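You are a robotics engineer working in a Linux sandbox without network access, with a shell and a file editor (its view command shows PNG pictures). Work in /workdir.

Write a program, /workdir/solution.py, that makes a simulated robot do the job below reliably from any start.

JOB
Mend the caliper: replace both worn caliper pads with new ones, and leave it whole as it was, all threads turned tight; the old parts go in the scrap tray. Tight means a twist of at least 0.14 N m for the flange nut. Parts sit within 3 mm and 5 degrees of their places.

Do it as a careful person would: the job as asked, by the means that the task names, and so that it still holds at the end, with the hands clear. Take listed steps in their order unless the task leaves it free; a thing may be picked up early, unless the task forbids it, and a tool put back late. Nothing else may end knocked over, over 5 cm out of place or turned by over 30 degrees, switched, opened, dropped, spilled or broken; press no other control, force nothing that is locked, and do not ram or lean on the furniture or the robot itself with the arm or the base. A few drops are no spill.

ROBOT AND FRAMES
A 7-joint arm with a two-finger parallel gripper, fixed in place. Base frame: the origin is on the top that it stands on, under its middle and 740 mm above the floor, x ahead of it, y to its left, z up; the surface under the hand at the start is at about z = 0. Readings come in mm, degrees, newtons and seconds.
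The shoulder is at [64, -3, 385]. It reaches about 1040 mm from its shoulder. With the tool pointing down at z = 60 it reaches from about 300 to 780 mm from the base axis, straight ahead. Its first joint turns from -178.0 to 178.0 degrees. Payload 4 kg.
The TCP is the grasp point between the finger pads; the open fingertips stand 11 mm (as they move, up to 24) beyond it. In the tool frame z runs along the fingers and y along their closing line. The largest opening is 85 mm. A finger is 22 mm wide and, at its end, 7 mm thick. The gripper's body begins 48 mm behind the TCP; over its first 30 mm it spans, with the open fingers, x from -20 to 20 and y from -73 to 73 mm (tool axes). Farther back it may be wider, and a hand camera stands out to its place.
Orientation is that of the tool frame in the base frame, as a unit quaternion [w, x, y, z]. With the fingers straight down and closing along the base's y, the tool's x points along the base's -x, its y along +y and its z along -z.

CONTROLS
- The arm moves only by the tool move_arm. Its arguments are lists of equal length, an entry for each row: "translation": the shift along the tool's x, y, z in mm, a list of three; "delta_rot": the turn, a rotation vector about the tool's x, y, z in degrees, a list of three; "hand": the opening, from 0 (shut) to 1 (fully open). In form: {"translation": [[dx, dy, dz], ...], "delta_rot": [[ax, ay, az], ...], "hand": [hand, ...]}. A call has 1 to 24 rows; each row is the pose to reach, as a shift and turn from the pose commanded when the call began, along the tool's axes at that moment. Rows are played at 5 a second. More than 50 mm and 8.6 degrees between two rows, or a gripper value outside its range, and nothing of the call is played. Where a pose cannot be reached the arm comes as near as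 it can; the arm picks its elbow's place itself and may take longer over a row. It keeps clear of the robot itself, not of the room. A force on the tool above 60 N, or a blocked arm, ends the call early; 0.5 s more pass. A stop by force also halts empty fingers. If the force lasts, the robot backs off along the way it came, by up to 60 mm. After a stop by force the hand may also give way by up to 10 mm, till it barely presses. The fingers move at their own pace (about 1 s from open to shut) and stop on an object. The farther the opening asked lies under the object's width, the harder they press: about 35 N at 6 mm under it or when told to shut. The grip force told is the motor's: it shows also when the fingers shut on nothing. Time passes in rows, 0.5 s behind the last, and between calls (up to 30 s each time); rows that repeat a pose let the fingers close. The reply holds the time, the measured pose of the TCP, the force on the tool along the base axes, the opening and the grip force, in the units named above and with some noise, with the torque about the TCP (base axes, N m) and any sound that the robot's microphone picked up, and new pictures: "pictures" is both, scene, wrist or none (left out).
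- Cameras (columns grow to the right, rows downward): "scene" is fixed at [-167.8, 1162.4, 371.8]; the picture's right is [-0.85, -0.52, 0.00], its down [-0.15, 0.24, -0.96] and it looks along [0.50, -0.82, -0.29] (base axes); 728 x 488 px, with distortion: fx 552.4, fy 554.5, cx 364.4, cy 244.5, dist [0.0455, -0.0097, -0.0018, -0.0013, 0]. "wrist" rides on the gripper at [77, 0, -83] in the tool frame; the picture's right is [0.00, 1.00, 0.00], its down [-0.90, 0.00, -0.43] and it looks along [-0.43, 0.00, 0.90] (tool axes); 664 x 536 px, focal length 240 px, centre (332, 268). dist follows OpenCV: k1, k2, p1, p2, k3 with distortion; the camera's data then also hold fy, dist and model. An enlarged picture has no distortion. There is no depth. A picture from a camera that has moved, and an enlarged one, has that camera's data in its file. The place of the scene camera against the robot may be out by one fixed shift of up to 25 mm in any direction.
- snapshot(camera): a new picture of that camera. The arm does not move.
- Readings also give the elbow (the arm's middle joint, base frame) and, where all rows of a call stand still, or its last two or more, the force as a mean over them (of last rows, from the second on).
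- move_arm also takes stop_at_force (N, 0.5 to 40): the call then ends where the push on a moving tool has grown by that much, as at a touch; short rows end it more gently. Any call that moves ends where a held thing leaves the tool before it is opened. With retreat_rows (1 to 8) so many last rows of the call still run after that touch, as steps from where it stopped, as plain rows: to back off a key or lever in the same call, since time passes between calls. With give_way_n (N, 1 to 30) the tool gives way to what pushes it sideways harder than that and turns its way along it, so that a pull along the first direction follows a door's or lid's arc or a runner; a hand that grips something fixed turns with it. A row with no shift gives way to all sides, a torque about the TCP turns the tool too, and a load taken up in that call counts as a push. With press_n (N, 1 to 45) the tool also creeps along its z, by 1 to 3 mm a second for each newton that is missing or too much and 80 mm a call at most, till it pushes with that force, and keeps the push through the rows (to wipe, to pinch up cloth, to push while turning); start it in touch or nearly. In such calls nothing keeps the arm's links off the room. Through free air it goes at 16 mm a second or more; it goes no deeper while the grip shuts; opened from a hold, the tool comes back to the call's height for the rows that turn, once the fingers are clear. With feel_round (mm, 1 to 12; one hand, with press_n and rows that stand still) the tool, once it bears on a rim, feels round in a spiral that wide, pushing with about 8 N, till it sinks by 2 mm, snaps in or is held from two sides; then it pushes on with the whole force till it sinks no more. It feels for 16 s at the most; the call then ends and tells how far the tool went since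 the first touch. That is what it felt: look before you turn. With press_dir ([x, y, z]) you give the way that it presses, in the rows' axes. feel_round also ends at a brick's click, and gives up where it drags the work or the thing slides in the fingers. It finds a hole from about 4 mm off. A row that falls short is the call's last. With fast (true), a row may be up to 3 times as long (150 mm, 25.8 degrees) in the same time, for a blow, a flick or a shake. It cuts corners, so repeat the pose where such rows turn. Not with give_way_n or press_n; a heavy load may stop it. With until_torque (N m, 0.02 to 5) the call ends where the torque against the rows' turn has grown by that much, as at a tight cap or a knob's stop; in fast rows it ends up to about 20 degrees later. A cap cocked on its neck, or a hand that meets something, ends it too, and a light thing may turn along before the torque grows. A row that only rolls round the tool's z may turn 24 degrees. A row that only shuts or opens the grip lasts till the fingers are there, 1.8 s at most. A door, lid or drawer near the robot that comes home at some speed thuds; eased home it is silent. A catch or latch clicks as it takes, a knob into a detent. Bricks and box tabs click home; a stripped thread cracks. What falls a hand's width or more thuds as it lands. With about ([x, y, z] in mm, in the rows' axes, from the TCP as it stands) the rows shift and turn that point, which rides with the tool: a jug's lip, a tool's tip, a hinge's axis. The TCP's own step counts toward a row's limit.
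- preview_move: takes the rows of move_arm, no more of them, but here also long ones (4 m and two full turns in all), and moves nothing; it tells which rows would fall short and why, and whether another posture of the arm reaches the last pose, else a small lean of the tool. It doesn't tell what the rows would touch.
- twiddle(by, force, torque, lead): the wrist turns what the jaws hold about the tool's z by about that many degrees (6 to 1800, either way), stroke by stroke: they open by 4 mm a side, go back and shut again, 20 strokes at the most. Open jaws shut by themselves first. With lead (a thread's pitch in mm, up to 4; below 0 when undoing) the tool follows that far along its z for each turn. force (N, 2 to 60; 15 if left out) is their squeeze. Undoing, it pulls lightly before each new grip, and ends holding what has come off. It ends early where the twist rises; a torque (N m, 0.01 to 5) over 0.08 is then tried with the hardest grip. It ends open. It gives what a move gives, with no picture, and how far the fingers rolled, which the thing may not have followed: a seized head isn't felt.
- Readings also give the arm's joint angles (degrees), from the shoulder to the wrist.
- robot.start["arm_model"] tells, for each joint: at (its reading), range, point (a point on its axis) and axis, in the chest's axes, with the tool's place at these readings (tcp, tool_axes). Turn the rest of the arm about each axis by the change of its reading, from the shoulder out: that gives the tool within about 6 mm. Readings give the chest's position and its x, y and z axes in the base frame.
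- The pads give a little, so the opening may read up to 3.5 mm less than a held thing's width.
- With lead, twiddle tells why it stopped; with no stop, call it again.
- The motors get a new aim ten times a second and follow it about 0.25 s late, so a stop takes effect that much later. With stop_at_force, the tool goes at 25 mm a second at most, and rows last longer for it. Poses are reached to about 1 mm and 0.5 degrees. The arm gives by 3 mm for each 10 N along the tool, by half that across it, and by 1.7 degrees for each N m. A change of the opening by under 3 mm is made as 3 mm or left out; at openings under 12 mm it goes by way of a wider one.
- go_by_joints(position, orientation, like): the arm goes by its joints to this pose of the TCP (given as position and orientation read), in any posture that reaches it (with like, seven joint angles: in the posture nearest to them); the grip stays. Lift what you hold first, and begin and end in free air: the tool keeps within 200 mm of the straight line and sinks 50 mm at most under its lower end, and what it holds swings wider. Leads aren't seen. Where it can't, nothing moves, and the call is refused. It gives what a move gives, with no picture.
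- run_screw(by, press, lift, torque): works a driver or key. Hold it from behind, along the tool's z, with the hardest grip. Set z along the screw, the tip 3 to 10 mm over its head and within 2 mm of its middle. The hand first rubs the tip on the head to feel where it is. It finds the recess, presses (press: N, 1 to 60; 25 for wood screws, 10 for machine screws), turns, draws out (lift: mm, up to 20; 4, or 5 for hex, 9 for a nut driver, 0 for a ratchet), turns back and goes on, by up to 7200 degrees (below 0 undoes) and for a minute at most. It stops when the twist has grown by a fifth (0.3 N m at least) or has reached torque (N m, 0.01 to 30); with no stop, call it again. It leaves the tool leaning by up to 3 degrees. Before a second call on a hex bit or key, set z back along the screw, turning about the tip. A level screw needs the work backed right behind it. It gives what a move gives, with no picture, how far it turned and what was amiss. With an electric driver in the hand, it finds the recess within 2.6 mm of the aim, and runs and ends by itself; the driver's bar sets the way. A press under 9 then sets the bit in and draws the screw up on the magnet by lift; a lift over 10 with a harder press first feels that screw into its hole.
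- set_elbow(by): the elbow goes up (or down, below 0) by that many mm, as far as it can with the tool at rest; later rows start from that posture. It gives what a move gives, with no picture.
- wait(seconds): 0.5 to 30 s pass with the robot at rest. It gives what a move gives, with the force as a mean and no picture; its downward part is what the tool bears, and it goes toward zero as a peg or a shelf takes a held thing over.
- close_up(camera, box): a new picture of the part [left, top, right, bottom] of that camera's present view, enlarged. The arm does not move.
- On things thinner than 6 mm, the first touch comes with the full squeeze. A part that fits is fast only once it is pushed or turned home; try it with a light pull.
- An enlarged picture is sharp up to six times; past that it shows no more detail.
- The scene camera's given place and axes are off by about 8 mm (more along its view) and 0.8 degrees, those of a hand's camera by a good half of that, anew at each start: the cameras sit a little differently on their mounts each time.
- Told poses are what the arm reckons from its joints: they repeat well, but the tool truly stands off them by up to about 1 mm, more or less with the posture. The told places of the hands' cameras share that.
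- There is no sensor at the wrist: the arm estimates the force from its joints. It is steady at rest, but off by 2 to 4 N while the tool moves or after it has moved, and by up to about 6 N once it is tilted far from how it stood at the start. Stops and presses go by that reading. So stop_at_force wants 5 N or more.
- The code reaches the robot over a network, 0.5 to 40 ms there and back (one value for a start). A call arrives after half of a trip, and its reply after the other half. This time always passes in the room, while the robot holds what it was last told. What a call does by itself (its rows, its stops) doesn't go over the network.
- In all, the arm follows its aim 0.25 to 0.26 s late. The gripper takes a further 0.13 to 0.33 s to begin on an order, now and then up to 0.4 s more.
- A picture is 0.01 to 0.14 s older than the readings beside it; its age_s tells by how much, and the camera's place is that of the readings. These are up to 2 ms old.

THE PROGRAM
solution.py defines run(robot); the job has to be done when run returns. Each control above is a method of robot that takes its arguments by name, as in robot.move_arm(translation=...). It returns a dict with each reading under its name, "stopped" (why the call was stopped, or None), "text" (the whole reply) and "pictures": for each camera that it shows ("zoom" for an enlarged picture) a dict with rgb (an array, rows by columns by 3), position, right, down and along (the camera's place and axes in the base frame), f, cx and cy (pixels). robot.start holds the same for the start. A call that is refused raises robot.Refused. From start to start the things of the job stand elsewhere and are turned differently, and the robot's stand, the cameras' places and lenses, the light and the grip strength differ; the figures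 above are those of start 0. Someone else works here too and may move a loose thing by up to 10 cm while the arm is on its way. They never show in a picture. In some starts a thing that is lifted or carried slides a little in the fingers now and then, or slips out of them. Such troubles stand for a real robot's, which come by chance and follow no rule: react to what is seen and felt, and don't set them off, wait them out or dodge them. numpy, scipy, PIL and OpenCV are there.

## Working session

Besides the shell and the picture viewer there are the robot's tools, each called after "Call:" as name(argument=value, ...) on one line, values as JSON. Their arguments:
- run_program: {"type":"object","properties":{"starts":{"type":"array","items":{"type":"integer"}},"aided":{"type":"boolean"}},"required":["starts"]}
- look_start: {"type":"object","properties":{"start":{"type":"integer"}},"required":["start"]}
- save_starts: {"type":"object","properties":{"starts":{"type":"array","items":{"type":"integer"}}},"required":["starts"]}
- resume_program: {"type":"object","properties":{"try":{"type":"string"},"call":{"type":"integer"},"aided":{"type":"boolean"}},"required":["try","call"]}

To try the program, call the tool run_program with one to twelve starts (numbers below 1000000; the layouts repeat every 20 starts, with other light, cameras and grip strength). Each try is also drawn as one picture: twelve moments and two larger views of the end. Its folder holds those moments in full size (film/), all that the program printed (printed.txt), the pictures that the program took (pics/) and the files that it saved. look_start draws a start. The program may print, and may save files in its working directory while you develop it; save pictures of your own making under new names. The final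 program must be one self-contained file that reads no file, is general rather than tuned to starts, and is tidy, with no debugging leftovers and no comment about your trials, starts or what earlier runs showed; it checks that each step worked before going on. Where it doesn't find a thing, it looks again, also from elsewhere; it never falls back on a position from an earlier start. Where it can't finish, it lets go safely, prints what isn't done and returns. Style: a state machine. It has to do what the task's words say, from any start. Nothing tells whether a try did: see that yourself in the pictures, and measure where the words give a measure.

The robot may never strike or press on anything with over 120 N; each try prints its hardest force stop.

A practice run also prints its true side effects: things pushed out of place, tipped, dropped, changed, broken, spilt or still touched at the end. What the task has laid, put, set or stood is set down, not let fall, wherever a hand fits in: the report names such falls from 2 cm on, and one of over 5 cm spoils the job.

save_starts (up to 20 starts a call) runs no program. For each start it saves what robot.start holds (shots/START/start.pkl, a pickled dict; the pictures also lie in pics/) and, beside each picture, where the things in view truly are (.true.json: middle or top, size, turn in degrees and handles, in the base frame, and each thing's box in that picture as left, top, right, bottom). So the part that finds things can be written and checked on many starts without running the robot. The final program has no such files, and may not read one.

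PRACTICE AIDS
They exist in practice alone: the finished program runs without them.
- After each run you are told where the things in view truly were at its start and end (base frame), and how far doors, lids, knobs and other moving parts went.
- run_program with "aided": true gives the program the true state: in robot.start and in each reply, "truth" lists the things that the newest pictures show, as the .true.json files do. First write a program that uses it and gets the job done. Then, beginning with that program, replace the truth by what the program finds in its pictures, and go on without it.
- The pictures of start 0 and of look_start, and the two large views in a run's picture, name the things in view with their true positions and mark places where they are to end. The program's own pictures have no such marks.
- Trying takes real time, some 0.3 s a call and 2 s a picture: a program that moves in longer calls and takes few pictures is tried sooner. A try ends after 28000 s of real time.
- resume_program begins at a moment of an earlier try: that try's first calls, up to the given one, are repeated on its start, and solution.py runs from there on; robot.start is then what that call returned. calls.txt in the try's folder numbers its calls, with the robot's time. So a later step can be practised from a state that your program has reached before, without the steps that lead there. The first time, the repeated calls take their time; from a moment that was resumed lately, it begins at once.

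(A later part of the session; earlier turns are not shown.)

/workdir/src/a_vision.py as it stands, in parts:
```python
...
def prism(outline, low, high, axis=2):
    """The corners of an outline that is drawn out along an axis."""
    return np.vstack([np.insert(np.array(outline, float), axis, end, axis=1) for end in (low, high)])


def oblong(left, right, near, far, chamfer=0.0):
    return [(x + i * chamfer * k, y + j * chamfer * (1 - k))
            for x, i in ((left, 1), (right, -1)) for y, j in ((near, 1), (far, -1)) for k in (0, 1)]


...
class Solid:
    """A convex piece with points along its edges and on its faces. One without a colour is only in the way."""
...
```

View /tmp/m.png

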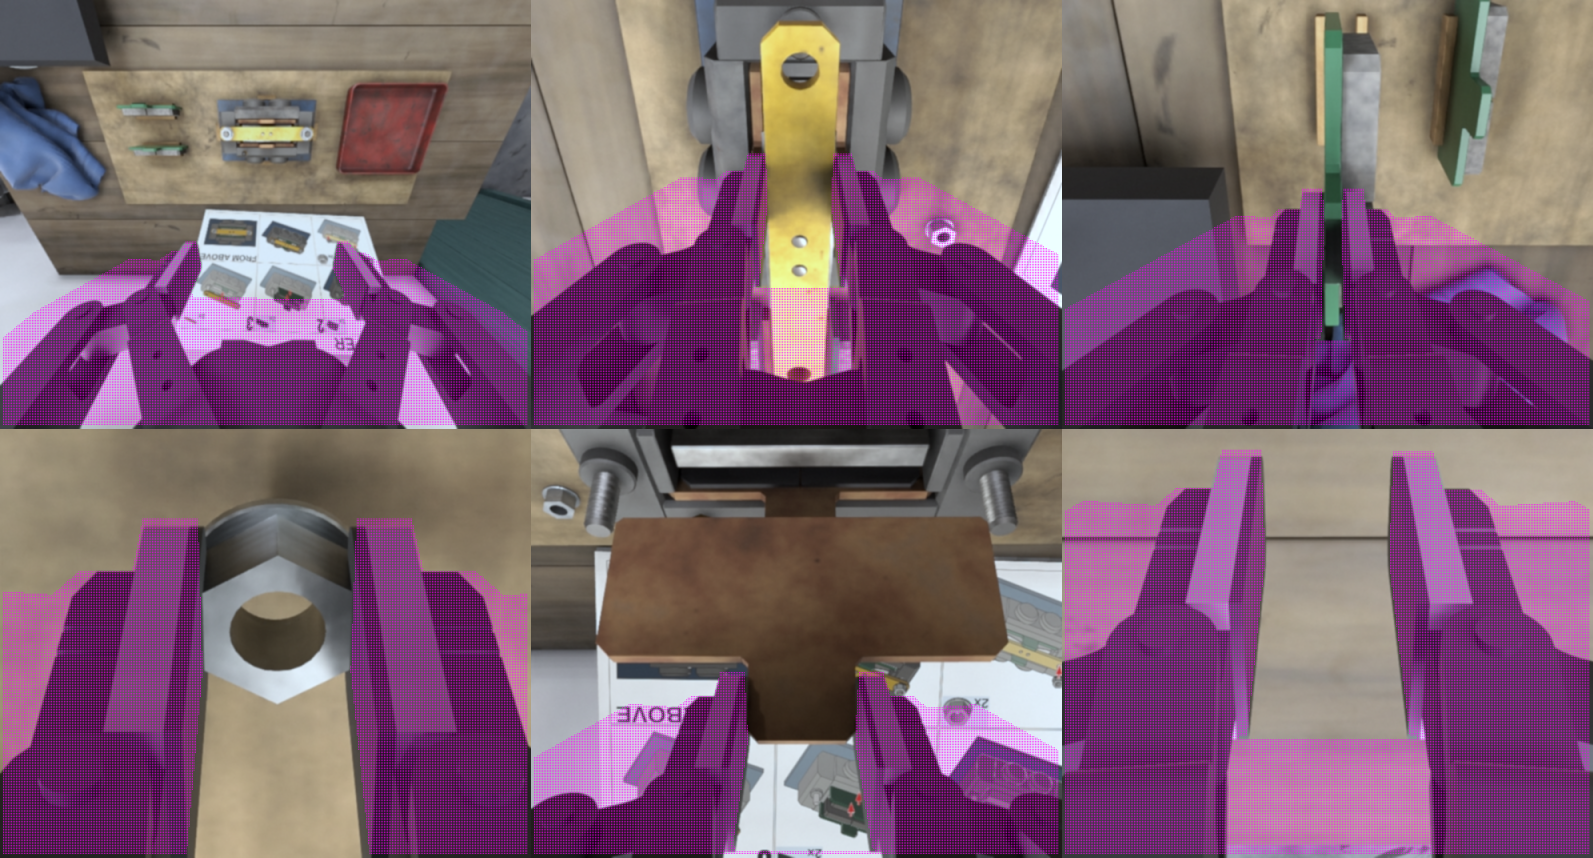

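```bash
cd /workdir; ls; ls dev src runs; cat src/a_vision.py
```

```text
__pycache__
dev
pics
runs
shots
solution.py
src
start0
dev:
base.py
col2.py
colours.py
core.py
data.py
e1.py
e2.py
e3.py
e4.py
e5.py
e6.py
e7.py
e8.py
engine.py
geo.pkl
geo0.py
geo1.py
geo2.py
geo3.py
geo4.py
geo5.py
geo6.py
geo7.py
model0.py
mont.py
t1.py

runs:
002_start0
003_start0
004_start0
005_start0
005_start4
006_start0
007_start0
008_start1
008_start2
008_start3
008_start4
008_start5
008_start6
008_start7
008_start8
009_start1
009_start2
009_start3
009_start4
009_start5
009_start6
009_start7
009_start8
010_start3
010_start8
011_start2
011_start8

src:
a_vision.py
"""Mends the brake caliper: nuts off, retainer off, worn pads to the scrap tray, new pads in, all back and tight.

Things are found by their colour and then measured by fitting their shapes to the edges in the hand camera's
pictures. Lengths are in mm and angles in degrees. A pose is a 4 x 4 matrix in the base frame. The hand's frame is
the tool's turned over: its fingers point along -z and close along y, and the camera rides on its -x side.
"""
from enum import Enum
from functools import lru_cache

import cv2
import numpy as np
from numpy.linalg import inv, norm
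from scipy.spatial import ConvexHull
from scipy.spatial.transform import Rotation


class Trouble(Exception):
    """A step did not work out."""


# ---------------------------------------------------------------------------------------------------------- poses

def pose(position=(0, 0, 0), yaw=0.0, pitch=0.0, roll=0.0):
    """Turned about z, then about its own y, then about its own x."""
    matrix = np.eye(4)
    matrix[:3, :3] = Rotation.from_euler('ZYX', [yaw, pitch, roll], degrees=True).as_matrix()
    matrix[:3, 3] = position
    return matrix


def nudge(twist):
    """The pose of a shift and a small turn, given as a rotation vector."""
    matrix = pose(twist[:3])
    matrix[:3, :3] = Rotation.from_rotvec(twist[3:], degrees=True).as_matrix()
    return matrix


def apply(matrix, points):
    return np.asarray(points, float) @ matrix[:3, :3].T + matrix[:3, 3]


def raised(place, height):
    return pose((0, 0, height)) @ place


def yaw_of(place):
    return np.degrees(np.arctan2(place[1, 0], place[0, 0]))


def lean(place, other=np.eye(4)):
    """The angle between the z axes of two poses."""
    return np.degrees(np.arccos(np.clip(place[:3, 2] @ other[:3, 2], -1, 1)))


def apart(place, other):
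    return norm(place[:3, 3] - other[:3, 3])


def wrap(angle, period=360):
    return (angle + period / 2) % period - period / 2


# --------------------------------------------------------------------------------------------------------- shapes

def prism(outline, low, high, axis=2):
    """The corners of an outline that is drawn out along an axis."""
    return np.vstack([np.insert(np.array(outline, float), axis, end, axis=1) for end in (low, high)])


def oblong(left, right, near, far, chamfer=0.0):
    return [(x + i * chamfer * k, y + j * chamfer * (1 - k))
            for x, i in ((left, 1), (right, -1)) for y, j in ((near, 1), (far, -1)) for k in (0, 1)]


def polygon(radius, sides=24, centre=(0, 0)):
    angles = np.arange(sides) * 2 * np.pi / sides
    return np.column_stack([np.cos(angles), np.sin(angles)]) * radius + centre


class Solid:
    """A convex piece with points along its edges and on its faces. One without a colour is only in the way."""

    def __init__(self, corners, colour=None, spacing=2.0):
        self.corners, self.colour = np.array(corners, float), colour
        hull = ConvexHull(self.corners)
        self.planes = np.unique(hull.equations.round(6), axis=0)
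        normals, scatter = hull.equations[:, :3], np.random.default_rng(0)
        edges, faces = [], []
        for i, triangle in enumerate(self.corners[hull.simplices]):
            for k, j in enumerate(hull.neighbors[i]):
                if j > i and normals[i] @ normals[j] < 0.9999:
                    a, b = np.delete(triangle, k, axis=0)
                    count = int(np.ceil(norm(b - a) / spacing))
                    edges += [[a + (b - a) * (n + 0.5) / count, (b - a) / norm(b - a), normals[i], normals[j]]
                              for n in range(count)]
            area = norm(np.cross(triangle[1] - triangle[0], triangle[2] - triangle[0])) / 2
            shares = scatter.dirichlet([1, 1, 1], int(area / (1.5 * spacing) ** 2 + scatter.random()))
            faces += [[point, normals[i]] for point in shares @ triangle]
        self.edges, self.faces = np.reshape(edges, (-1, 4, 3)), np.reshape(faces, (-1, 2, 3))

    def distance(self, points):
        """Roughly how far outside the points are."""
        return (points @ self.planes[:, :3].T + self.planes[:, 3]).max(axis=1)

    def hides(self, points, eye, margin):
        """Which of the points lie behind this piece, as seen from the eye."""
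        height = points @ self.planes[:, :3].T + self.planes[:, 3] - margin
        rate = (eye - points) @ self.planes[:, :3].T
        crossing = -height / np.where(np.abs(rate) < 1e-9, 1e-9, rate)
        enter = np.where(rate <= -1e-9, crossing, 0).max(axis=1).clip(0)
        leave = np.where(rate > -1e-9, crossing, 1).min(axis=1).clip(None, 1)
        return enter < leave


class Shape:
    """The pieces of a thing. A bore through the first piece is given by its rim: (x, y, z, radius)."""

    def __init__(self, *solids, bores=()):
        self.solids = solids
        self.corners = np.vstack([solid.corners for solid in solids])
        self.skin = np.vstack([points[:, 0] for solid in solids for points in (solid.edges, solid.faces)])
        self.middle = (self.corners.min(axis=0) + self.corners.max(axis=0)) / 2
        self.edges, self.edge_colours = self._outer('edges', bores)
        self.faces, self.face_colours = self._outer('faces', bores)
        for x, y, z, radius in bores:
            rim = [[(x + radius * c, y + radius * s, z), (-s, c, 0), (0, 0, 1), (-c, -s, 0)] for c, s in polygon(1)]
            self.edges = np.vstack([self.edges, rim])
            self.edge_colours = np.append(self.edge_colours, [solids[0].colour] * len(rim))

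    def _outer(self, kind, bores):
        """The edge or face points that no other piece covers, with their colours."""
        kept, colours = [], []
        for solid in self.solids:
            samples = getattr(solid, kind)
            keep = np.full(len(samples), solid.colour is not None)
            for other in self.solids:
                if other is not solid:
                    keep &= other.distance(samples[:, 0]) > 0.05
            for x, y, _, radius in bores:
                keep &= norm(samples[:, 0, :2] - (x, y), axis=1) > radius + 0.5
            kept.append(samples[keep])
            colours += [solid.colour] * keep.sum()
        return np.vstack(kept), np.array(colours)

    def distance(self, points):
        return np.min([solid.distance(points) for solid in self.solids], axis=0)


# The caliper's frame lies on the board under its middle: y along the studs, x toward the bleed nipple.
BOARD_TOP = 12.0
STUD_Y, THREAD_TRAVEL, THREAD_PITCH = 70.0, 9.0, 1.5
SLOT_X, SLOT_Z, RETAINER_Z, NUT_Z = 20.4, 28.0, 79.0, 87.0
NUT_FLATS, RETAINER_WIDTH, TAB_WIDTH, PAD_THICKNESS = 17.0, 22.0, 28.0, 5.0


def caliper_shape():
    solids = [Solid(prism(oblong(-59.8, 59.8, -99.8, 99.8), 0, 9.3), 'blue', 3),
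              Solid(prism(oblong(-5.8, 5.8, -46.7, 46.7), 30, 69.4), 'grey'),
              Solid(prism(polygon(5, 6, (32, -42)), 70, 93))]
    for s in (-1, 1):
        wall = [(23.2, 9), (23.2, 69.6), (24.8, 74), (38.1, 74), (44, 65.8), (44, 9)]
        end = [(57.5, 9), (57.5, 73.9), (80, 73.9), (86, 65.8), (86, 9)]
        stud = (0, s * STUD_Y)
        solids += [Solid(prism(np.multiply(wall, (s, 1)), -56.6, 56.6, axis=1), 'grey', 3),
                   Solid(prism(np.multiply(end, (s, 1)), -35.6, 35.6, axis=0), 'grey', 3),
                   Solid(prism(oblong(-16.7, 16.7, s * 49.4, s * 55.8), 30, 73.5), 'grey'),
                   Solid(prism(polygon(10.1, 24, stud), 70, RETAINER_Z), 'grey'),
                   Solid([*prism(polygon(4.9, 16, stud), 75, 101), *prism(polygon(4.1, 16, stud), 76, 101.8)], 'grey')]
        solids += [Solid(prism(polygon(23, 12, (y, 44)), s * 40, s * 58, axis=0), spacing=6) for y in (-26, 26)]
    return Shape(*solids)


def pad_shape(colour, lining):
    """The frame lies in the middle of the backing's lower edge, with the lining toward +x."""
    return Shape(Solid(prism(oblong(-55, 55, 0, 44, 3.9), -2.5, 2.5, axis=0), colour),
                 Solid(prism(oblong(-14, 14, 35, 66, 3), -2.5, 2.5, axis=0), colour),
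                 Solid(prism(oblong(-48, 48, 1, 43, 3), 0, 2.5 + lining, axis=0), 'grey'))


def tray_shape():
    """The frame lies under the tray's middle."""
    walls = [oblong(s * 82, s * 85, -82, 82) for s in (-1, 1)] + [oblong(-77, 77, s * 87, s * 90) for s in (-1, 1)]
    return Shape(Solid(prism(oblong(-84, 84, -89, 89, 6), 0, 4), 'red', 5),
                 *[Solid(prism(wall, 1, 30), 'red', 5) for wall in walls])


CALIPER, TRAY = caliper_shape(), tray_shape()
NEW_PAD, WORN_PAD = pad_shape('green', 11), pad_shape('rust', 3)
RETAINER = Shape(Solid(prism(oblong(-11.1, 11.1, -83, 83, 5.1), 1, 8), 'yellow'),
                 Solid(prism(oblong(-13, 13, -42, 42), -6, -1), spacing=6),
                 bores=[(0, s * STUD_Y, 8, 5.2) for s in (-1, 1)])
NUT = Shape(Solid(prism(polygon(9.9, 6), 0.5, 11), 'steel', 1.2), Solid(prism(polygon(11.1), 0, 1.4), 'steel', 1.5),
            bores=[(0, 0, 11, 5.0)])
FINGER = Shape(*[Solid(prism(oblong(-11, 11, 0, 37, 2.5), low, high, axis=1), 'grey', 1)
                 for low, high in ((0, 1.45), (1.6, 6.7))])


def tip_depth(gap):
    """How far the fingertips stand beyond the TCP; they swing on links."""
    return np.sqrt(57.15 ** 2 - (gap / 2 - 5.8) ** 2) - 32.85


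@lru_cache(maxsize=None)
def hand_shape(gap):
    """The room that the fingers, their links, the body and the camera take up."""
    side, tip = gap / 2, -tip_depth(gap)
    solids = [Solid(prism(oblong(-38, 38, -42, 42, 14), 55, 220), spacing=8),
              Solid(prism(oblong(-20, 20, -20, 20), 48, 60), spacing=8)]
    for s in (-1, 1):
        finger = [(side + 3, tip + 8), (side + 13, tip + 8), (side + 26, tip + 36), (side + 3, tip + 40)]
        links = [(side + 2, tip + 30), (side + 20, tip + 28), (55 + side / 2, 45), (55 + side / 2, 75), (4, 62)]
        solids += [Solid(prism(oblong(-11, 11, s * side, s * (side + 7)), tip, tip + 37), spacing=3),
                   Solid(prism(np.multiply(finger, (s, 1)), -9, 9, axis=0), spacing=4),
                   Solid(prism(np.multiply(links, (s, 1)), -20, 20, axis=0), spacing=6)]
    return Shape(*solids)


CAMERA_HOUSING = Shape(Solid(prism(oblong(-105, -35, -25, 25), 70, 125), spacing=8))


# ------------------------------------------------------------------------------------------------------- pictures

# Each colour is a stretch in the plane of log(red / green) and log(blue / green): its two ends and its breadth.
COLOURS = {
    'grey': ((-0.03, 0.04), (0.01, -0.03), 0.06),
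    'steel': ((-0.05, 0.06), (0.02, -0.06), 0.06),
    'blue': ((-0.06, 0.08), (-0.25, 0.30), 0.06),
    'wood': ((0.09, -0.15), (0.12, -0.23), 0.05),
    'rust': ((0.20, -0.17), (0.30, -0.28), 0.055),
    'red': ((0.33, -0.02), (0.80, -0.03), 0.10),
    'green': ((-0.20, -0.27), (-0.60, -0.30), 0.13),
    'yellow': ((0.04, -0.48), (0.18, -1.20), 0.13),
}


def likeness(rgb, colour):
    """How well white-balanced pixels match a colour, from 0 to 1."""
    first, last, breadth = (np.array(entry) for entry in COLOURS[colour])
    tint = np.log((rgb[..., ::2] + 8) / (rgb[..., 1:2] + 8)) - first
    share = (tint @ (last - first) / norm(last - first) ** 2).clip(0, 1)
    return 1 / (1 + (norm(tint - share[..., None] * (last - first), axis=-1) / breadth) ** 4)


def likenesses(rgb, colours):
    match = np.zeros(rgb.shape[:-1])
    for colour in set(colours):
        match[colours == colour] = likeness(rgb[colours == colour], colour)
    return match


def camera_pose(picture):
    camera = pose(picture['position'])
    axes = np.column_stack([picture[axis] for axis in ('right', 'down', 'along')])
    camera[:3, :3] = Rotation.from_matrix(axes).as_matrix()
    return camera


class View:
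    """A picture with its camera. Things in it are given as pairs of a shape and a pose."""

    def __init__(self, picture, camera, white, hand=None, gap=None):
        self.image = cv2.GaussianBlur(picture['rgb'].astype(np.float32), (0, 0), 0.7) / np.float32(white)
        self.focal, self.centre = picture['f'], np.array([picture['cx'], picture['cy']]) - 0.5
        self.camera, self.hand, self.gap = camera, hand, gap

    def project(self, points):
        local = apply(inv(self.camera), points)
        return local[..., :2] / local[..., 2:].clip(1) * self.focal + self.centre

    def on_level(self, pixels, height):
        """Where the rays through these pixels meet a level plane."""
        rays = np.insert((pixels - self.centre) / self.focal, 2, 1, axis=-1) @ self.camera[:3, :3].T
        return self.camera[:3, 3] + rays * (height - self.camera[2, 3]) / rays[..., 2:].clip(None, -0.02)

    def sample(self, pixels):
        grid = np.float32(pixels).reshape(len(pixels), -1, 2)
        found = cv2.remap(self.image, grid, None, cv2.INTER_LINEAR, borderMode=cv2.BORDER_REPLICATE)
        return found.reshape(pixels.shape[:-1] + (3,))

    def shows(self, points, others=(), own=None):
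        """Which points are in the picture, and not behind the hand, other things or the thing they belong to."""
        pixels = self.project(points)
        shown = ((pixels > 3) & (pixels < np.array(self.image.shape[1::-1]) - 4)).all(axis=1)
        screens = [(*thing, 0.3) for thing in others] + ([(*own, -0.05)] if own else [])
        if self.hand is not None and not (own and own[0] is FINGER):
            screens.append((hand_shape(round(self.gap)), self.hand, -0.4))
        for shape, place, margin in screens:
            local, eye = apply(inv(place), points), apply(inv(place), self.camera[:3, 3])
            for solid in shape.solids:
                shown[shown] = ~solid.hides(local[shown], eye, margin)
        return shown

    def faces(self, shape, place, others=()):
        """The points of a thing's faces that can be seen, with the colours that they should have."""
        points, normals = apply(place, shape.faces[:, 0]), shape.faces[:, 1] @ place[:3, :3].T
        sight = self.camera[:3, 3] - points
        keep = (normals * sight).sum(axis=1) > 0.15 * norm(sight, axis=1)
        keep[keep] = self.shows(points[keep], others, (shape, place))
        return points[keep], shape.face_colours[keep]

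    def blobs(self, colour):
        """The pixels of each patch of a colour."""
        mask = np.uint8(likeness(self.image, colour) > 0.5)
        count, labels = cv2.connectedComponents(cv2.dilate(mask, np.ones((3, 3), np.uint8)))
        pixels, owners = np.column_stack([columns, rows]), labels[rows, columns]
        return [pixels[owners == label] for label in np.flatnonzero(np.bincount(owners, minlength=count) >= 20)]


def footprint(points):
    """The middle, length, width and yaw (with y along it) of the smallest level oblong round some points."""
    middle, (a, b), angle = cv2.minAreaRect(np.float32(points[:, :2]))
    return np.array(middle), max(a, b), min(a, b), angle + (90 if a > b else 0)


# -------------------------------------------------------------------------------------------------------- fitting

class Trace:
    """The edges of a picture that lie within reach of the visible edges of a shape."""

    def __init__(self, view, shape, place, reach, others=()):
        points = apply(place, shape.edges[:, 0])
        tangent, first, second = (shape.edges[:, 1:] @ place[:3, :3].T).transpose(1, 0, 2)
        sight = view.camera[:3, 3] - points
        sight /= norm(sight, axis=1, keepdims=True)
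        facing = np.stack([(first * sight).sum(axis=1), (second * sight).sum(axis=1)])
        outline = facing.min(axis=0) < 0.02
        keep = (facing.max(axis=0) > 0.06) & (outline | ((first * second).sum(axis=1) < 0.85))
        keep &= np.abs((tangent * sight).sum(axis=1)) < 0.95
        keep[keep] = view.shows(points[keep], others, (shape, place))
        across = np.cross(tangent[keep], sight[keep])
        outward = np.copysign(1, (across * (first + second)[keep]).sum(axis=1, keepdims=True))
        self.points, self.outline = points[keep], outline[keep]
        self.across = across * outward / norm(across, axis=1, keepdims=True)
        self.offsets = self.strengths = self.pixel = np.zeros((0, 1))
        if keep.any():
            self._search(view, shape.edge_colours[keep], reach)

    def _search(self, view, colours, reach):
        """Finds the steps in colour across each edge point, and weighs them by the colours on their two sides."""
        pixels = view.project(self.points)
        stride = (view.project(self.points + 0.1 * self.across) - pixels) / 0.1
        self.pixel = 1 / norm(stride, axis=1, keepdims=True)
        rung, ladder = np.maximum(reach / 10, 0.7 * self.pixel), np.arange(-14, 15)
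        rgb = view.sample(pixels[:, None] + (rung * ladder)[..., None] * stride[:, None])
        contrast = norm(rgb[:, 2:] - rgb[:, :-2], axis=2) / (norm(rgb[:, 2:] + rgb[:, :-2], axis=2) / 2 + 60)
        before, here, after = contrast[:, 1:-3], contrast[:, 2:-2], contrast[:, 3:-1]
        peak = (here > before) & (here >= after)
        self.offsets = rung * (ladder[3:-3] + peak * (after - before) / np.maximum(2 * here - before - after, 1e-6) / 2)
        match = likenesses(rgb, colours)
        inside, outside = match[:, :-6], match[:, 6:]
        gate = np.where(self.outline[:, None], inside * (1 - 0.6 * outside), 0.4 * inside * outside)
        self.strengths = peak * gate * here ** 2 / (here ** 2 + 0.06 ** 2)

    def rates(self, frame):
        """How far each point moves across its edge for a twist that is given in this frame."""
        points, across = apply(inv(frame), self.points), self.across @ frame[:3, :3]
        return np.hstack([across, np.radians(np.cross(points, across))])

    def pull(self, moved, width):
        """Where the picture's edges draw each point once it has moved so far, and how strongly."""
        width = np.maximum(width, 0.7 * self.pixel)
        near = self.strengths * np.exp(-0.5 * ((self.offsets - moved[:, None]) / width) ** 2)
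        total = near.sum(axis=1)
        return (near * self.offsets).sum(axis=1) / (total + 1e-9), total / (total + 0.15)


def settle(terms, slack, so_far, reach):
    """The twist that brings traces, each with its rates, onto the edges; slack is how far it is likely to go."""
    stiffness, twist = 1 / np.square(slack), np.zeros(len(slack))
    for width in np.geomspace(reach / 2, reach / 5, 6):
        matrix, vector = np.diag(stiffness), -stiffness * so_far
        for trace, rates in terms:
            offsets, weights = trace.pull(rates @ twist, width)
            matrix += rates.T @ (rates * weights[:, None])
            vector += rates.T @ (weights * offsets)
        twist = np.linalg.solve(matrix, vector)
    return twist


# How far a thing is likely to be from a guess: along x, y and z, and about them.
LEVEL = (20, 20, 0.05, 0.02, 0.02, 20)
LOOSE = (10, 10, 2, 3, 3, 10)
SEATED = (3, 3, 3, 0.5, 0.5, 1)
CLAMPED = (2, 2, 0.15, 0.02, 0.02, 0.5)
THREADED = (0.05, 0.05, 5, 0.02, 0.02, 30)
GRIPPED = (4, 0.3, 4, 0.4, 8, 0.4)


def fit(shape, place, views, slack, reach, others=(), pivot=None):
    """Moves a shape from a guess onto the edges in the views, about its middle or about a pivot."""
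    pivot = pose(apply(place, shape.middle)) if pivot is None else pivot
    so_far = np.zeros(6)
    for stage in [r for r in (16, 8, 4, 4, 2, 2, 1, 1) if r <= reach]:
        traces = [Trace(view, shape, place, stage, others) for view in views]
        twist = settle([(trace, trace.rates(pivot)) for trace in traces], slack, so_far, stage)
        place, pivot = pivot @ nudge(twist) @ inv(pivot) @ place, pivot @ pose(twist[:3])
        so_far += twist
    return place


def agreement(shape, place, views, others=()):
    """How well the views show a thing at a pose, from 0 to 1: by its edges and by its colours."""
    edges, colours = [], []
    for view in views:
        trace = Trace(view, shape, place, 1, others)
        edges += list(trace.pull(np.zeros(len(trace.points)), 0.5)[1])
        points, wanted = view.faces(shape, place, others)
        if len(points):
            colours += list(likenesses(view.sample(view.project(points)), wanted))
    return np.sum(edges) / max(len(edges), 40) * np.sum(colours) / max(len(colours), 10)


def best_fit(shape, guesses, views, slack, reach, others=(), pivot=None):
    """The best of the fits from several guesses: its agreement and its pose."""
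    places = [fit(shape, guess, views, slack, reach, others, pivot) for guess in guesses]
    return max([(agreement(shape, place, views, others), place) for place in places], key=lambda found: found[0])
```

```bash
cd /workdir; cat dev/base.py; echo ------; cat dev/e7.py; echo ------; cat dev/data.py; echo -----; cat dev/t1.py
```

```text
import numpy as np, pickle, time
from scipy.spatial.transform import Rotation as Rot

def qmat(q):
    return Rot.from_quat([q[1], q[2], q[3], q[0]]).as_matrix()
DOWN = np.diag([-1., 1, -1])
def tool(a):
    a = list(a) + [0, 0]
    return Rot.from_euler('z', a[0], degrees=True).as_matrix() @ DOWN @ Rot.from_euler('YX', [a[1], a[2]], degrees=True).as_matrix()

class Arm:
    def __init__(s, robot):
        s.r = robot; s.last = robot.start
        s.hand = s.last['finger_gap']
        s.sync()
    def measured(s):
        p = np.array(s.last['position'], float); R = qmat(s.last['orientation'])
        a = Rot.from_matrix(R @ DOWN).as_euler('ZYX', degrees=True)
        j = s.last['joint angles']; guess = j[6] - 180 + np.degrees(np.arctan2(p[1], p[0]-60))
        return p, np.array([a[0] + 360 * round((guess - a[0]) / 360), a[1], -a[2]])
    def sync(s):
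        s.p, s.a = s.measured(); s.n = 0
    def show(s, tag=''):
        l = s.last
        print(tag, 't', l['clock'], 'p', l['position'], 'a', np.round(s.measured()[1],1).tolist(), 'F', l['wrist_force'], 'Tz', l['ft_torque'][2], 'gap', l['finger_gap'], 'gf', l['gripper_force'], (l['stopped'] or '')[:90], *[x for x in l['text'].split('\n') if x.split(':')[0] not in KNOWN and not x.startswith('stopped')])
    def rows(s, rows, **kw):
        R = tool(s.a)
        s.last = s.r.move_arm(translation=[list(R.T @ (p - s.p)) for p, a, h in rows], delta_rot=[list(Rot.from_matrix(R.T @ tool(a)).as_rotvec(degrees=True)) for p, a, h in rows], hand=[min(1, h / 85) for p, a, h in rows], **kw)
        s.hand = rows[-1][2]
        if s.last['stopped'] or 'press_n' in kw or 'give_way_n' in kw: s.sync()
        else:
            moved = np.linalg.norm(rows[-1][0]-s.p) > 15
            s.p, s.a = np.array(rows[-1][0], float), np.array(rows[-1][1], float)
            if moved and 'stop_at_force' not in kw:
                s.n += 1; k = max(1/(s.n+0.3), 0.25); p, a = s.measured()
                s.p = s.p + k*(p-s.p); s.a = s.a + k*(a-s.a)
        if s.last['stopped'] and 'stop_at_force' not in kw or 'sound' in s.last['text']: s.show('!!')
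        return s.last
    def goto(s, p=None, a=None, hand=None, step=40., astep=8., hold=0, **kw):
        p = s.p if p is None else np.array(p, float); a = s.a if a is None else np.array((list(a) + [0, 0])[:3], float)
        h = s.hand if hand is None else hand
        n = max(1, int(np.ceil(max(np.linalg.norm(p - s.p) / step, np.linalg.norm(a - s.a) / astep))))
        rows = [(s.p + (p - s.p) * (i + 1) / n, s.a + (a - s.a) * (i + 1) / n, h) for i in range(n)]
        rows += [rows[-1]] * hold
        for i in range(0, len(rows), 24):
            if s.rows(rows[i:i + 24], **kw)['stopped']: break
        return s.last
KNOWN = {'clock','position','orientation','wrist_force','mean force','ft_torque','finger_gap','gripper_force','joint angles','elbow','chest position','chest axes',"joints allow a turn about the tool's z of",'stopped'}
def things(reply, name):
    return [(t.get('centre', t.get('top')), t.get('yaw'), t.get('tilt')) for t in reply.get('truth', []) if t['name'] == name]
------
import cv2
class Lost(Exception): pass
def run(robot):
    log=[]
    try: job(robot, log)
    except Lost as e:
        print('LOST', e)
    except Exception:
        import traceback; print(traceback.format_exc()[-600:])
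    pickle.dump(log, open('log.pkl','wb')); print('.'*1500)
def job(robot, log):
    a = Arm(robot); t0=time.time()
    C = np.array(things(robot.start,'scrap')[0][0]) - [0,250,16]
    V = lambda *v: C + np.array(v, float)
    known={}
    def rec(z, tag, cam):
        pic=dict(z['pictures'][cam]); pic['rgb']=cv2.imencode('.png',pic['rgb'])[1].tobytes()
        log.append(dict(tag=tag, pic=pic, truth=z['truth'], reply={k:v for k,v in a.last.items() if k not in('pictures','truth')}))
        return z
    def snap(tag):
        return rec(robot.snapshot(camera='wrist'), tag, 'wrist')
    def look(tag, c, size):
        R=qmat(a.last['orientation']); P=np.array(a.last['position'])
        pts=np.array([[i,j,k] for i in(-1,1) for j in(-1,1) for k in(-1,1)])*np.array(size)/2+c
        q=(pts-P)@R-[77,0,-83]; q=q@np.array([[0,1,0],[-.9027,0,-.4304],[-.4304,0,.9027]]).T
        uv=q[:,:2]/q[:,2:]*239.7+[332,268]
        lo=np.clip(uv.min(0),0,[664,536]); hi=np.clip(uv.max(0),0,[664,536])
        w=min(664,max(hi[0]-lo[0],(hi[1]-lo[1])*664/536,111)); h=w*536/664
        m=np.clip((lo+hi)/2,[w/2,h/2],[664-w/2,536-h/2])
        return rec(robot.close_up(camera='wrist', box=[int(m[0]-w/2),int(m[1]-h/2),int(m[0]+w/2),int(m[1]+h/2)]), tag, 'zoom')
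    def find(tag, name, c, size, ang, height, ahead=55, hand=None):
        c=np.array(c,float)
        a.goto(c*[1,1,0]+[0,0,max(height,a.p[2])]-ahead*tool(ang)[:,0], ang, hand=hand)
        a.goto(c*[1,1,0]+[0,0,height]-ahead*tool(ang)[:,0], hold=1)
        z=look(tag,c,size); t=things(z,name)
        if not t or min(np.linalg.norm(np.array(x[0])-c) for x in t)>8:
            print('MOVED?', tag, c, t); t=things(snap(tag+'_wide'),name); print('  now', t)
        if not t: raise Lost(tag)
        t=min(t,key=lambda x:np.linalg.norm(np.array(x[0])-c))
        return np.array(t[0]), t[1], t[2]
    def held(tag, name, off, size):
        P=np.array(a.last['position']); R=qmat(a.last['orientation'])
        z=look(tag, P+R@off, size); t=things(z,name)
        if t:
            t=min(t,key=lambda x:np.linalg.norm(np.array(x[0])-P))
            d=R.T@(t[0]-P); print(tag,'t',a.last['clock'],'in hand',np.round(d,1),'tilt',t[2],'gap',a.last['finger_gap'])
        if not t or a.last['gripper_force']<5 or a.last['finger_gap']<2:
            a.show(tag); a.goto(a.p+[0,0,60]); print([(x['name'],x.get('centre'),x.get('yaw'),x.get('tilt')) for x in snap(tag+'_lost')['truth'] if x['name']==name])
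            rec(robot.close_up(camera='scene',box=[100,180,520,460]),'scene_lost','zoom')
            raise Lost(tag)
        return d
    a.goto(V(60,0,380),[0],hold=1); snap('survey')
    for yaw,gap,h in ((0,85,200),(-90,50,230),(-180,20,200),(-270,85,230)):
        a.goto(V(0,0,h)-45*tool([yaw,0,0])[:,0],[yaw],hand=gap,astep=8,hold=1); look('cal',V(0,0,60),(140,220,110))
        look('fingers',a.p+[0,0,-5],(30,gap+30,50) if yaw%180==0 else (gap+30,30,50))
    parks=[V(112,-150,0),V(112,-100,0)]
    for k,sy in enumerate((-70,70)):
        find('nut_on','flange nut',V(0,sy,104),(40,40,20),[-240],165,ahead=0,hand=28)
        a.goto(V(0,sy,126), step=10, hold=1)
        for i in range(6):
            a.last = robot.twiddle(by=-1800, lead=-1.5, force=30); a.sync(); a.show('tw')
            if a.last['gripper_force']>3: break
        a.hand=0
        a.goto(V(0,sy,165), step=15); held('nut_up','flange nut',[0,0,22],(36,36,24))
        a.goto(parks[k]+[0,0,165], [-90]); a.goto(parks[k]+[0,0,55]); held('nut_low','flange nut',[0,0,22],(36,36,24))
        a.goto(parks[k]+[0,0,30], step=3, stop_at_force=6); a.show('touch')
        a.goto(hand=30); a.goto(parks[k]+[0,0,165])
    find('ret_on','pad retainer',V(0,0,92),(40,180,20),[-90],200,ahead=20,hand=31)
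    a.goto(V(0,29,140)); a.goto(V(0,29,114.5), step=8, hold=1, stop_at_force=10)
    a.goto(hand=0); a.goto(V(0,29,160), step=5, stop_at_force=15); held('ret_up','pad retainer',[-29,0,22],(40,180,24))
    a.goto(V(120,50,160)); a.goto(V(120,50,62)); held('ret_low','pad retainer',[-29,0,22],(40,180,24))
    a.goto(V(120,50,30), step=3, stop_at_force=6); a.show('touch')
    a.goto(hand=35); a.goto(V(120,50,190))
    for k,sx in enumerate((-20.5,20.5)):
        T,ty,_=find('tray','scrap',V(0,250,16),(200,210,30),[-90],260,ahead=130,hand=42)
        ang=[0,-42,0]; R=tool(ang)
        tcp = V(sx+2.5,0,96.5) - 23*R[:,2]
        a.goto(tcp+[0,0,70], ang, hand=42); look('worn_in',V(0,0,90),(60,130,40))
        a.goto(tcp+[0,0,20]); a.goto(tcp, step=5, hold=1, stop_at_force=8); 
        a.goto(hand=0); a.goto(tcp+[0,0,85], step=5, stop_at_force=15); held('worn_up','worn caliper pad',[15,0,41],(20,120,76))
        ang=[-90,27,0]; R=tool(ang)
        tcp = T+[0,22 if k==0 else -45,17]-23*R[:,2]
        a.goto(tcp+[0,0,150], ang); a.goto(tcp+[0,0,35]);  held('worn_low','worn caliper pad',[15,0,41],(120,76,30))
        a.goto(tcp-[0,0,12], step=3, stop_at_force=7); a.show('down')
        a.goto(hand=45); a.goto(a.p+[0,0,150]); print(things(look('worn_tray',T,(180,190,30)),'worn caliper pad'))
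    for k,(sx,dx,y0) in enumerate(((-39.5,-20.5,-90),(35.5,20.5,-270))):
        a.goto(V(0,0,200)-45*tool([-90,0,0])[:,0],[-90],hand=20,hold=1); look('cal_open',V(0,0,60),(140,220,110))
        P,py,_=find('new_rack','new caliper pad',V(sx,-230,45),(40,130,76),[y0],170,ahead=40,hand=20)
        y=y0+py+90; P=P+5.5*np.array([np.sin(np.radians(py)),-np.cos(np.radians(py)),0]); P[2]=0
        a.goto(P+[0,0,110],[y]); a.goto(P+[0,0,85],step=6,hold=1,stop_at_force=10)
        a.goto(hand=0); a.goto(P+[0,0,110],step=5); a.goto(P+[0,0,190]); held('new_up','new caliper pad',[0,0,40],(26,120,76))
        a.goto(V(dx,0,190),[-90]); a.goto(V(dx,0,168),hold=1); d=held('new_over','new caliper pad',[0,0,40],(26,120,76))
        a.goto(V(dx,-d[0],104),step=3,stop_at_force=8); a.show('insert')
        a.goto(hand=16); a.goto(V(dx,0,190)); print(things(look('new_in',V(0,0,90),(60,130,40)),'new caliper pad'))
    P,py,_=find('ret_board','pad retainer',V(120,21,19),(50,190,20),[-90],150,ahead=20,hand=34)
    P=P*[1,1,0]-29*np.array([np.cos(np.radians(py)),np.sin(np.radians(py)),0])
    a.goto(P+[0,0,70],[py]); a.goto(P+[0,0,41.5], step=8, hold=1, stop_at_force=10); a.goto(hand=0)
    a.goto(P+[0,0,160]); held('ret_up2','pad retainer',[-29,0,22],(40,180,24))
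    a.goto(V(0,29,160),[-90]); a.goto(V(0,29,150), hold=1); d=held('ret_over','pad retainer',[-29,0,22],(40,180,24))
    a.goto(V(0,-d[0],108), step=3, stop_at_force=7); a.show('seat')
    a.goto(hand=30); a.goto(V(0,29,200)); print(things(look('ret_seated',V(0,0,92),(40,180,30)),'pad retainer'))
    for k,sy in enumerate((-70,70)):
        P,py,_=find('nut_board','flange nut',parks[k]+[0,0,18],(44,44,20),[-90],130,ahead=60,hand=30)
        P[2]=0; y=(py+30+120)%60-120
        a.goto(P+[0,0,70],[y]); a.goto(P+[0,0,38.5], step=8, hold=1, stop_at_force=10); a.goto(hand=0)
        a.goto(P+[0,0,165]); held('nut_up2','flange nut',[0,0,22],(36,36,24))
        a.goto(V(0,sy,165),[-90]); a.goto(V(0,sy,149),hold=1); d=held('nut_over','flange nut',[0,0,22],(36,36,24))
        a.goto(V(0,sy,126), step=1.5, stop_at_force=6); a.show('on stud')
        for i in range(6):
            a.last = robot.twiddle(by=1800, lead=1.5, force=30, torque=0.3); a.sync(); a.show('tw'); a.hand=a.last['finger_gap']
            if a.last['stopped']: break
        a.goto(V(0,sy,165)); print(things(look('nut_tight',V(0,sy,104),(40,40,20)),'flange nut'))
    a.goto(V(60,0,300),[0],hand=85); snap('end')
    print('real', time.time()-t0)

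------
import pickle, cv2, numpy as np
def load(run,fix=True):
    log=pickle.load(open(f'/workdir/runs/{run}/log.pkl','rb'))
    for e in log:
        e['pic']['rgb']=cv2.imdecode(np.frombuffer(e['pic']['rgb'],np.uint8),1)
        if fix:
            pic=e['pic']; A=np.column_stack([pic[k] for k in('right','down','along')]); c,s_=np.cos(np.radians(25.5)),np.sin(np.radians(25.5))
            M=np.array([[0,1,0],[-c,0,-s_],[-s_,0,c]]).T
            pic['told']=pic['position']; pic['position']=np.array(e['reply']['position'])+A@M.T@[77,0,-83.7]
    return log
def show(ims, out='/tmp/m.png', cols=3, scale=0.8):
    ims=[cv2.resize(i,None,fx=scale,fy=scale,interpolation=cv2.INTER_AREA) for i in ims]
    h=max(i.shape[0] for i in ims); w=max(i.shape[1] for i in ims)
    M=np.zeros((h*((len(ims)+cols-1)//cols),w*cols,3),np.uint8)
    for k,i in enumerate(ims): M[k//cols*h:k//cols*h+i.shape[0],k%cols*w:k%cols*w+i.shape[1]]=i
    cv2.imwrite(out,M[...,::-1])
-----
import sys; sys.path.insert(0,'/workdir/src')
from a_vision import *
from data import *
np.set_printoptions(legacy='1.25',suppress=True,linewidth=200,precision=2)
FLIP=np.diag([-1.,1,-1,1])
c,s_=np.cos(np.radians(25.5)),np.sin(np.radians(25.5))
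NOM=pose([77,0,-83.7]); NOM[:3,:3]=np.array([[0,1,0],[-c,0,-s_],[-s_,0,c]]).T; NOM=FLIP@NOM
GP,GS=pickle.load(open('/workdir/dev/geo.pkl','rb'))
def setup(s):
    L=load(f'009_start{s}'); im=L[0]['pic']['rgb'].astype(float); g=im[500:530,270:390].reshape(-1,3).mean(0); w=g/g.mean()
    def V(e,w): 
        cam=camera_pose(e['pic']); return View(e['pic'],cam@GS[s]['mount'],w,cam@inv(NOM),e['reply']['finger_gap'])
    v=V(L[1],w); P,col=v.faces(CALIPER,GS[s]['C'],[(RETAINER,GS[s]['C']@pose([0,0,79]))]); c=v.sample(v.project(P[col=='grey'])); c=c[c.mean(1)>40]; w=w*np.median(c/c.mean(1,keepdims=True),0)
    for e in L: e['view']=V(e,w)
    return L,GS[s]['C']
def draw(view,items,scale=1,others=()):
    im=np.clip(view.image,0,255).astype(np.uint8).copy(); im=cv2.resize(im,None,fx=scale,fy=scale,interpolation=cv2.INTER_CUBIC)
    for sh,pl in items:
        t=Trace(view,sh,pl,1,[i for i in list(items)+list(others) if i[1] is not pl])
        if len(t.points):
            for q,o in zip(view.project(t.points),t.outline): cv2.circle(im,tuple(np.int32(((q+.5)*scale-.5)*16)),14,(255,0,0) if o else (0,255,255),-1,cv2.LINE_AA,4)
    return im
def six(M): return np.r_[M[:3,3],Rotation.from_matrix(M[:3,:3]).as_euler('ZYX',degrees=True)].round(1)
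if __name__=='__main__':
    L,C=setup(3); ims=[]
    for i in(0,16,30,11,20,6):
        v=L[i]['view']; im=np.clip(v.image,0,255).astype(np.uint8); px=np.stack(np.meshgrid(np.arange(4,660,2),np.arange(4,532,2)),-1).reshape(-1,2)
        P=apply(v.camera,np.insert((px-v.centre)/v.focal,2,1,axis=1)*500); k=~v.shows(P); im[px[k,1],px[k,0]]=(255,0,255); ims.append(im)
    show(ims,cols=3,scale=.8)
```

```bash
cd /workdir; python3 - <<'E'
import re
p='src/a_vision.py'; s=open(p).read()
s=s.replace("""    solids = [Solid(prism(oblong(-38, 38, -42, 42, 14), 55, 220), spacing=8),
              Solid(prism(oblong(-20, 20, -20, 20), 48, 60), spacing=8)]""","""    solids = [Solid(prism(oblong(-38, 38, -42, 42, 14), 74, 220), spacing=8),
              Solid(prism(oblong(-20, 20, -30, 30), 48, 80), spacing=8)]""")
s=s.replace("""        links = [(side + 2, tip + 30), (side + 20, tip + 28), (55 + side / 2, 45), (55 + side / 2, 75), (4, 62)]""","""        links = [(side + 2, tip + 34), (side + 20, tip + 30), (52 + side / 2, 50), (52 + side / 2, 78), (4, 62)]""")
open(p,'w').write(s)
E
cd dev && python3 t1.py && echo ok
```

```text
ok
```

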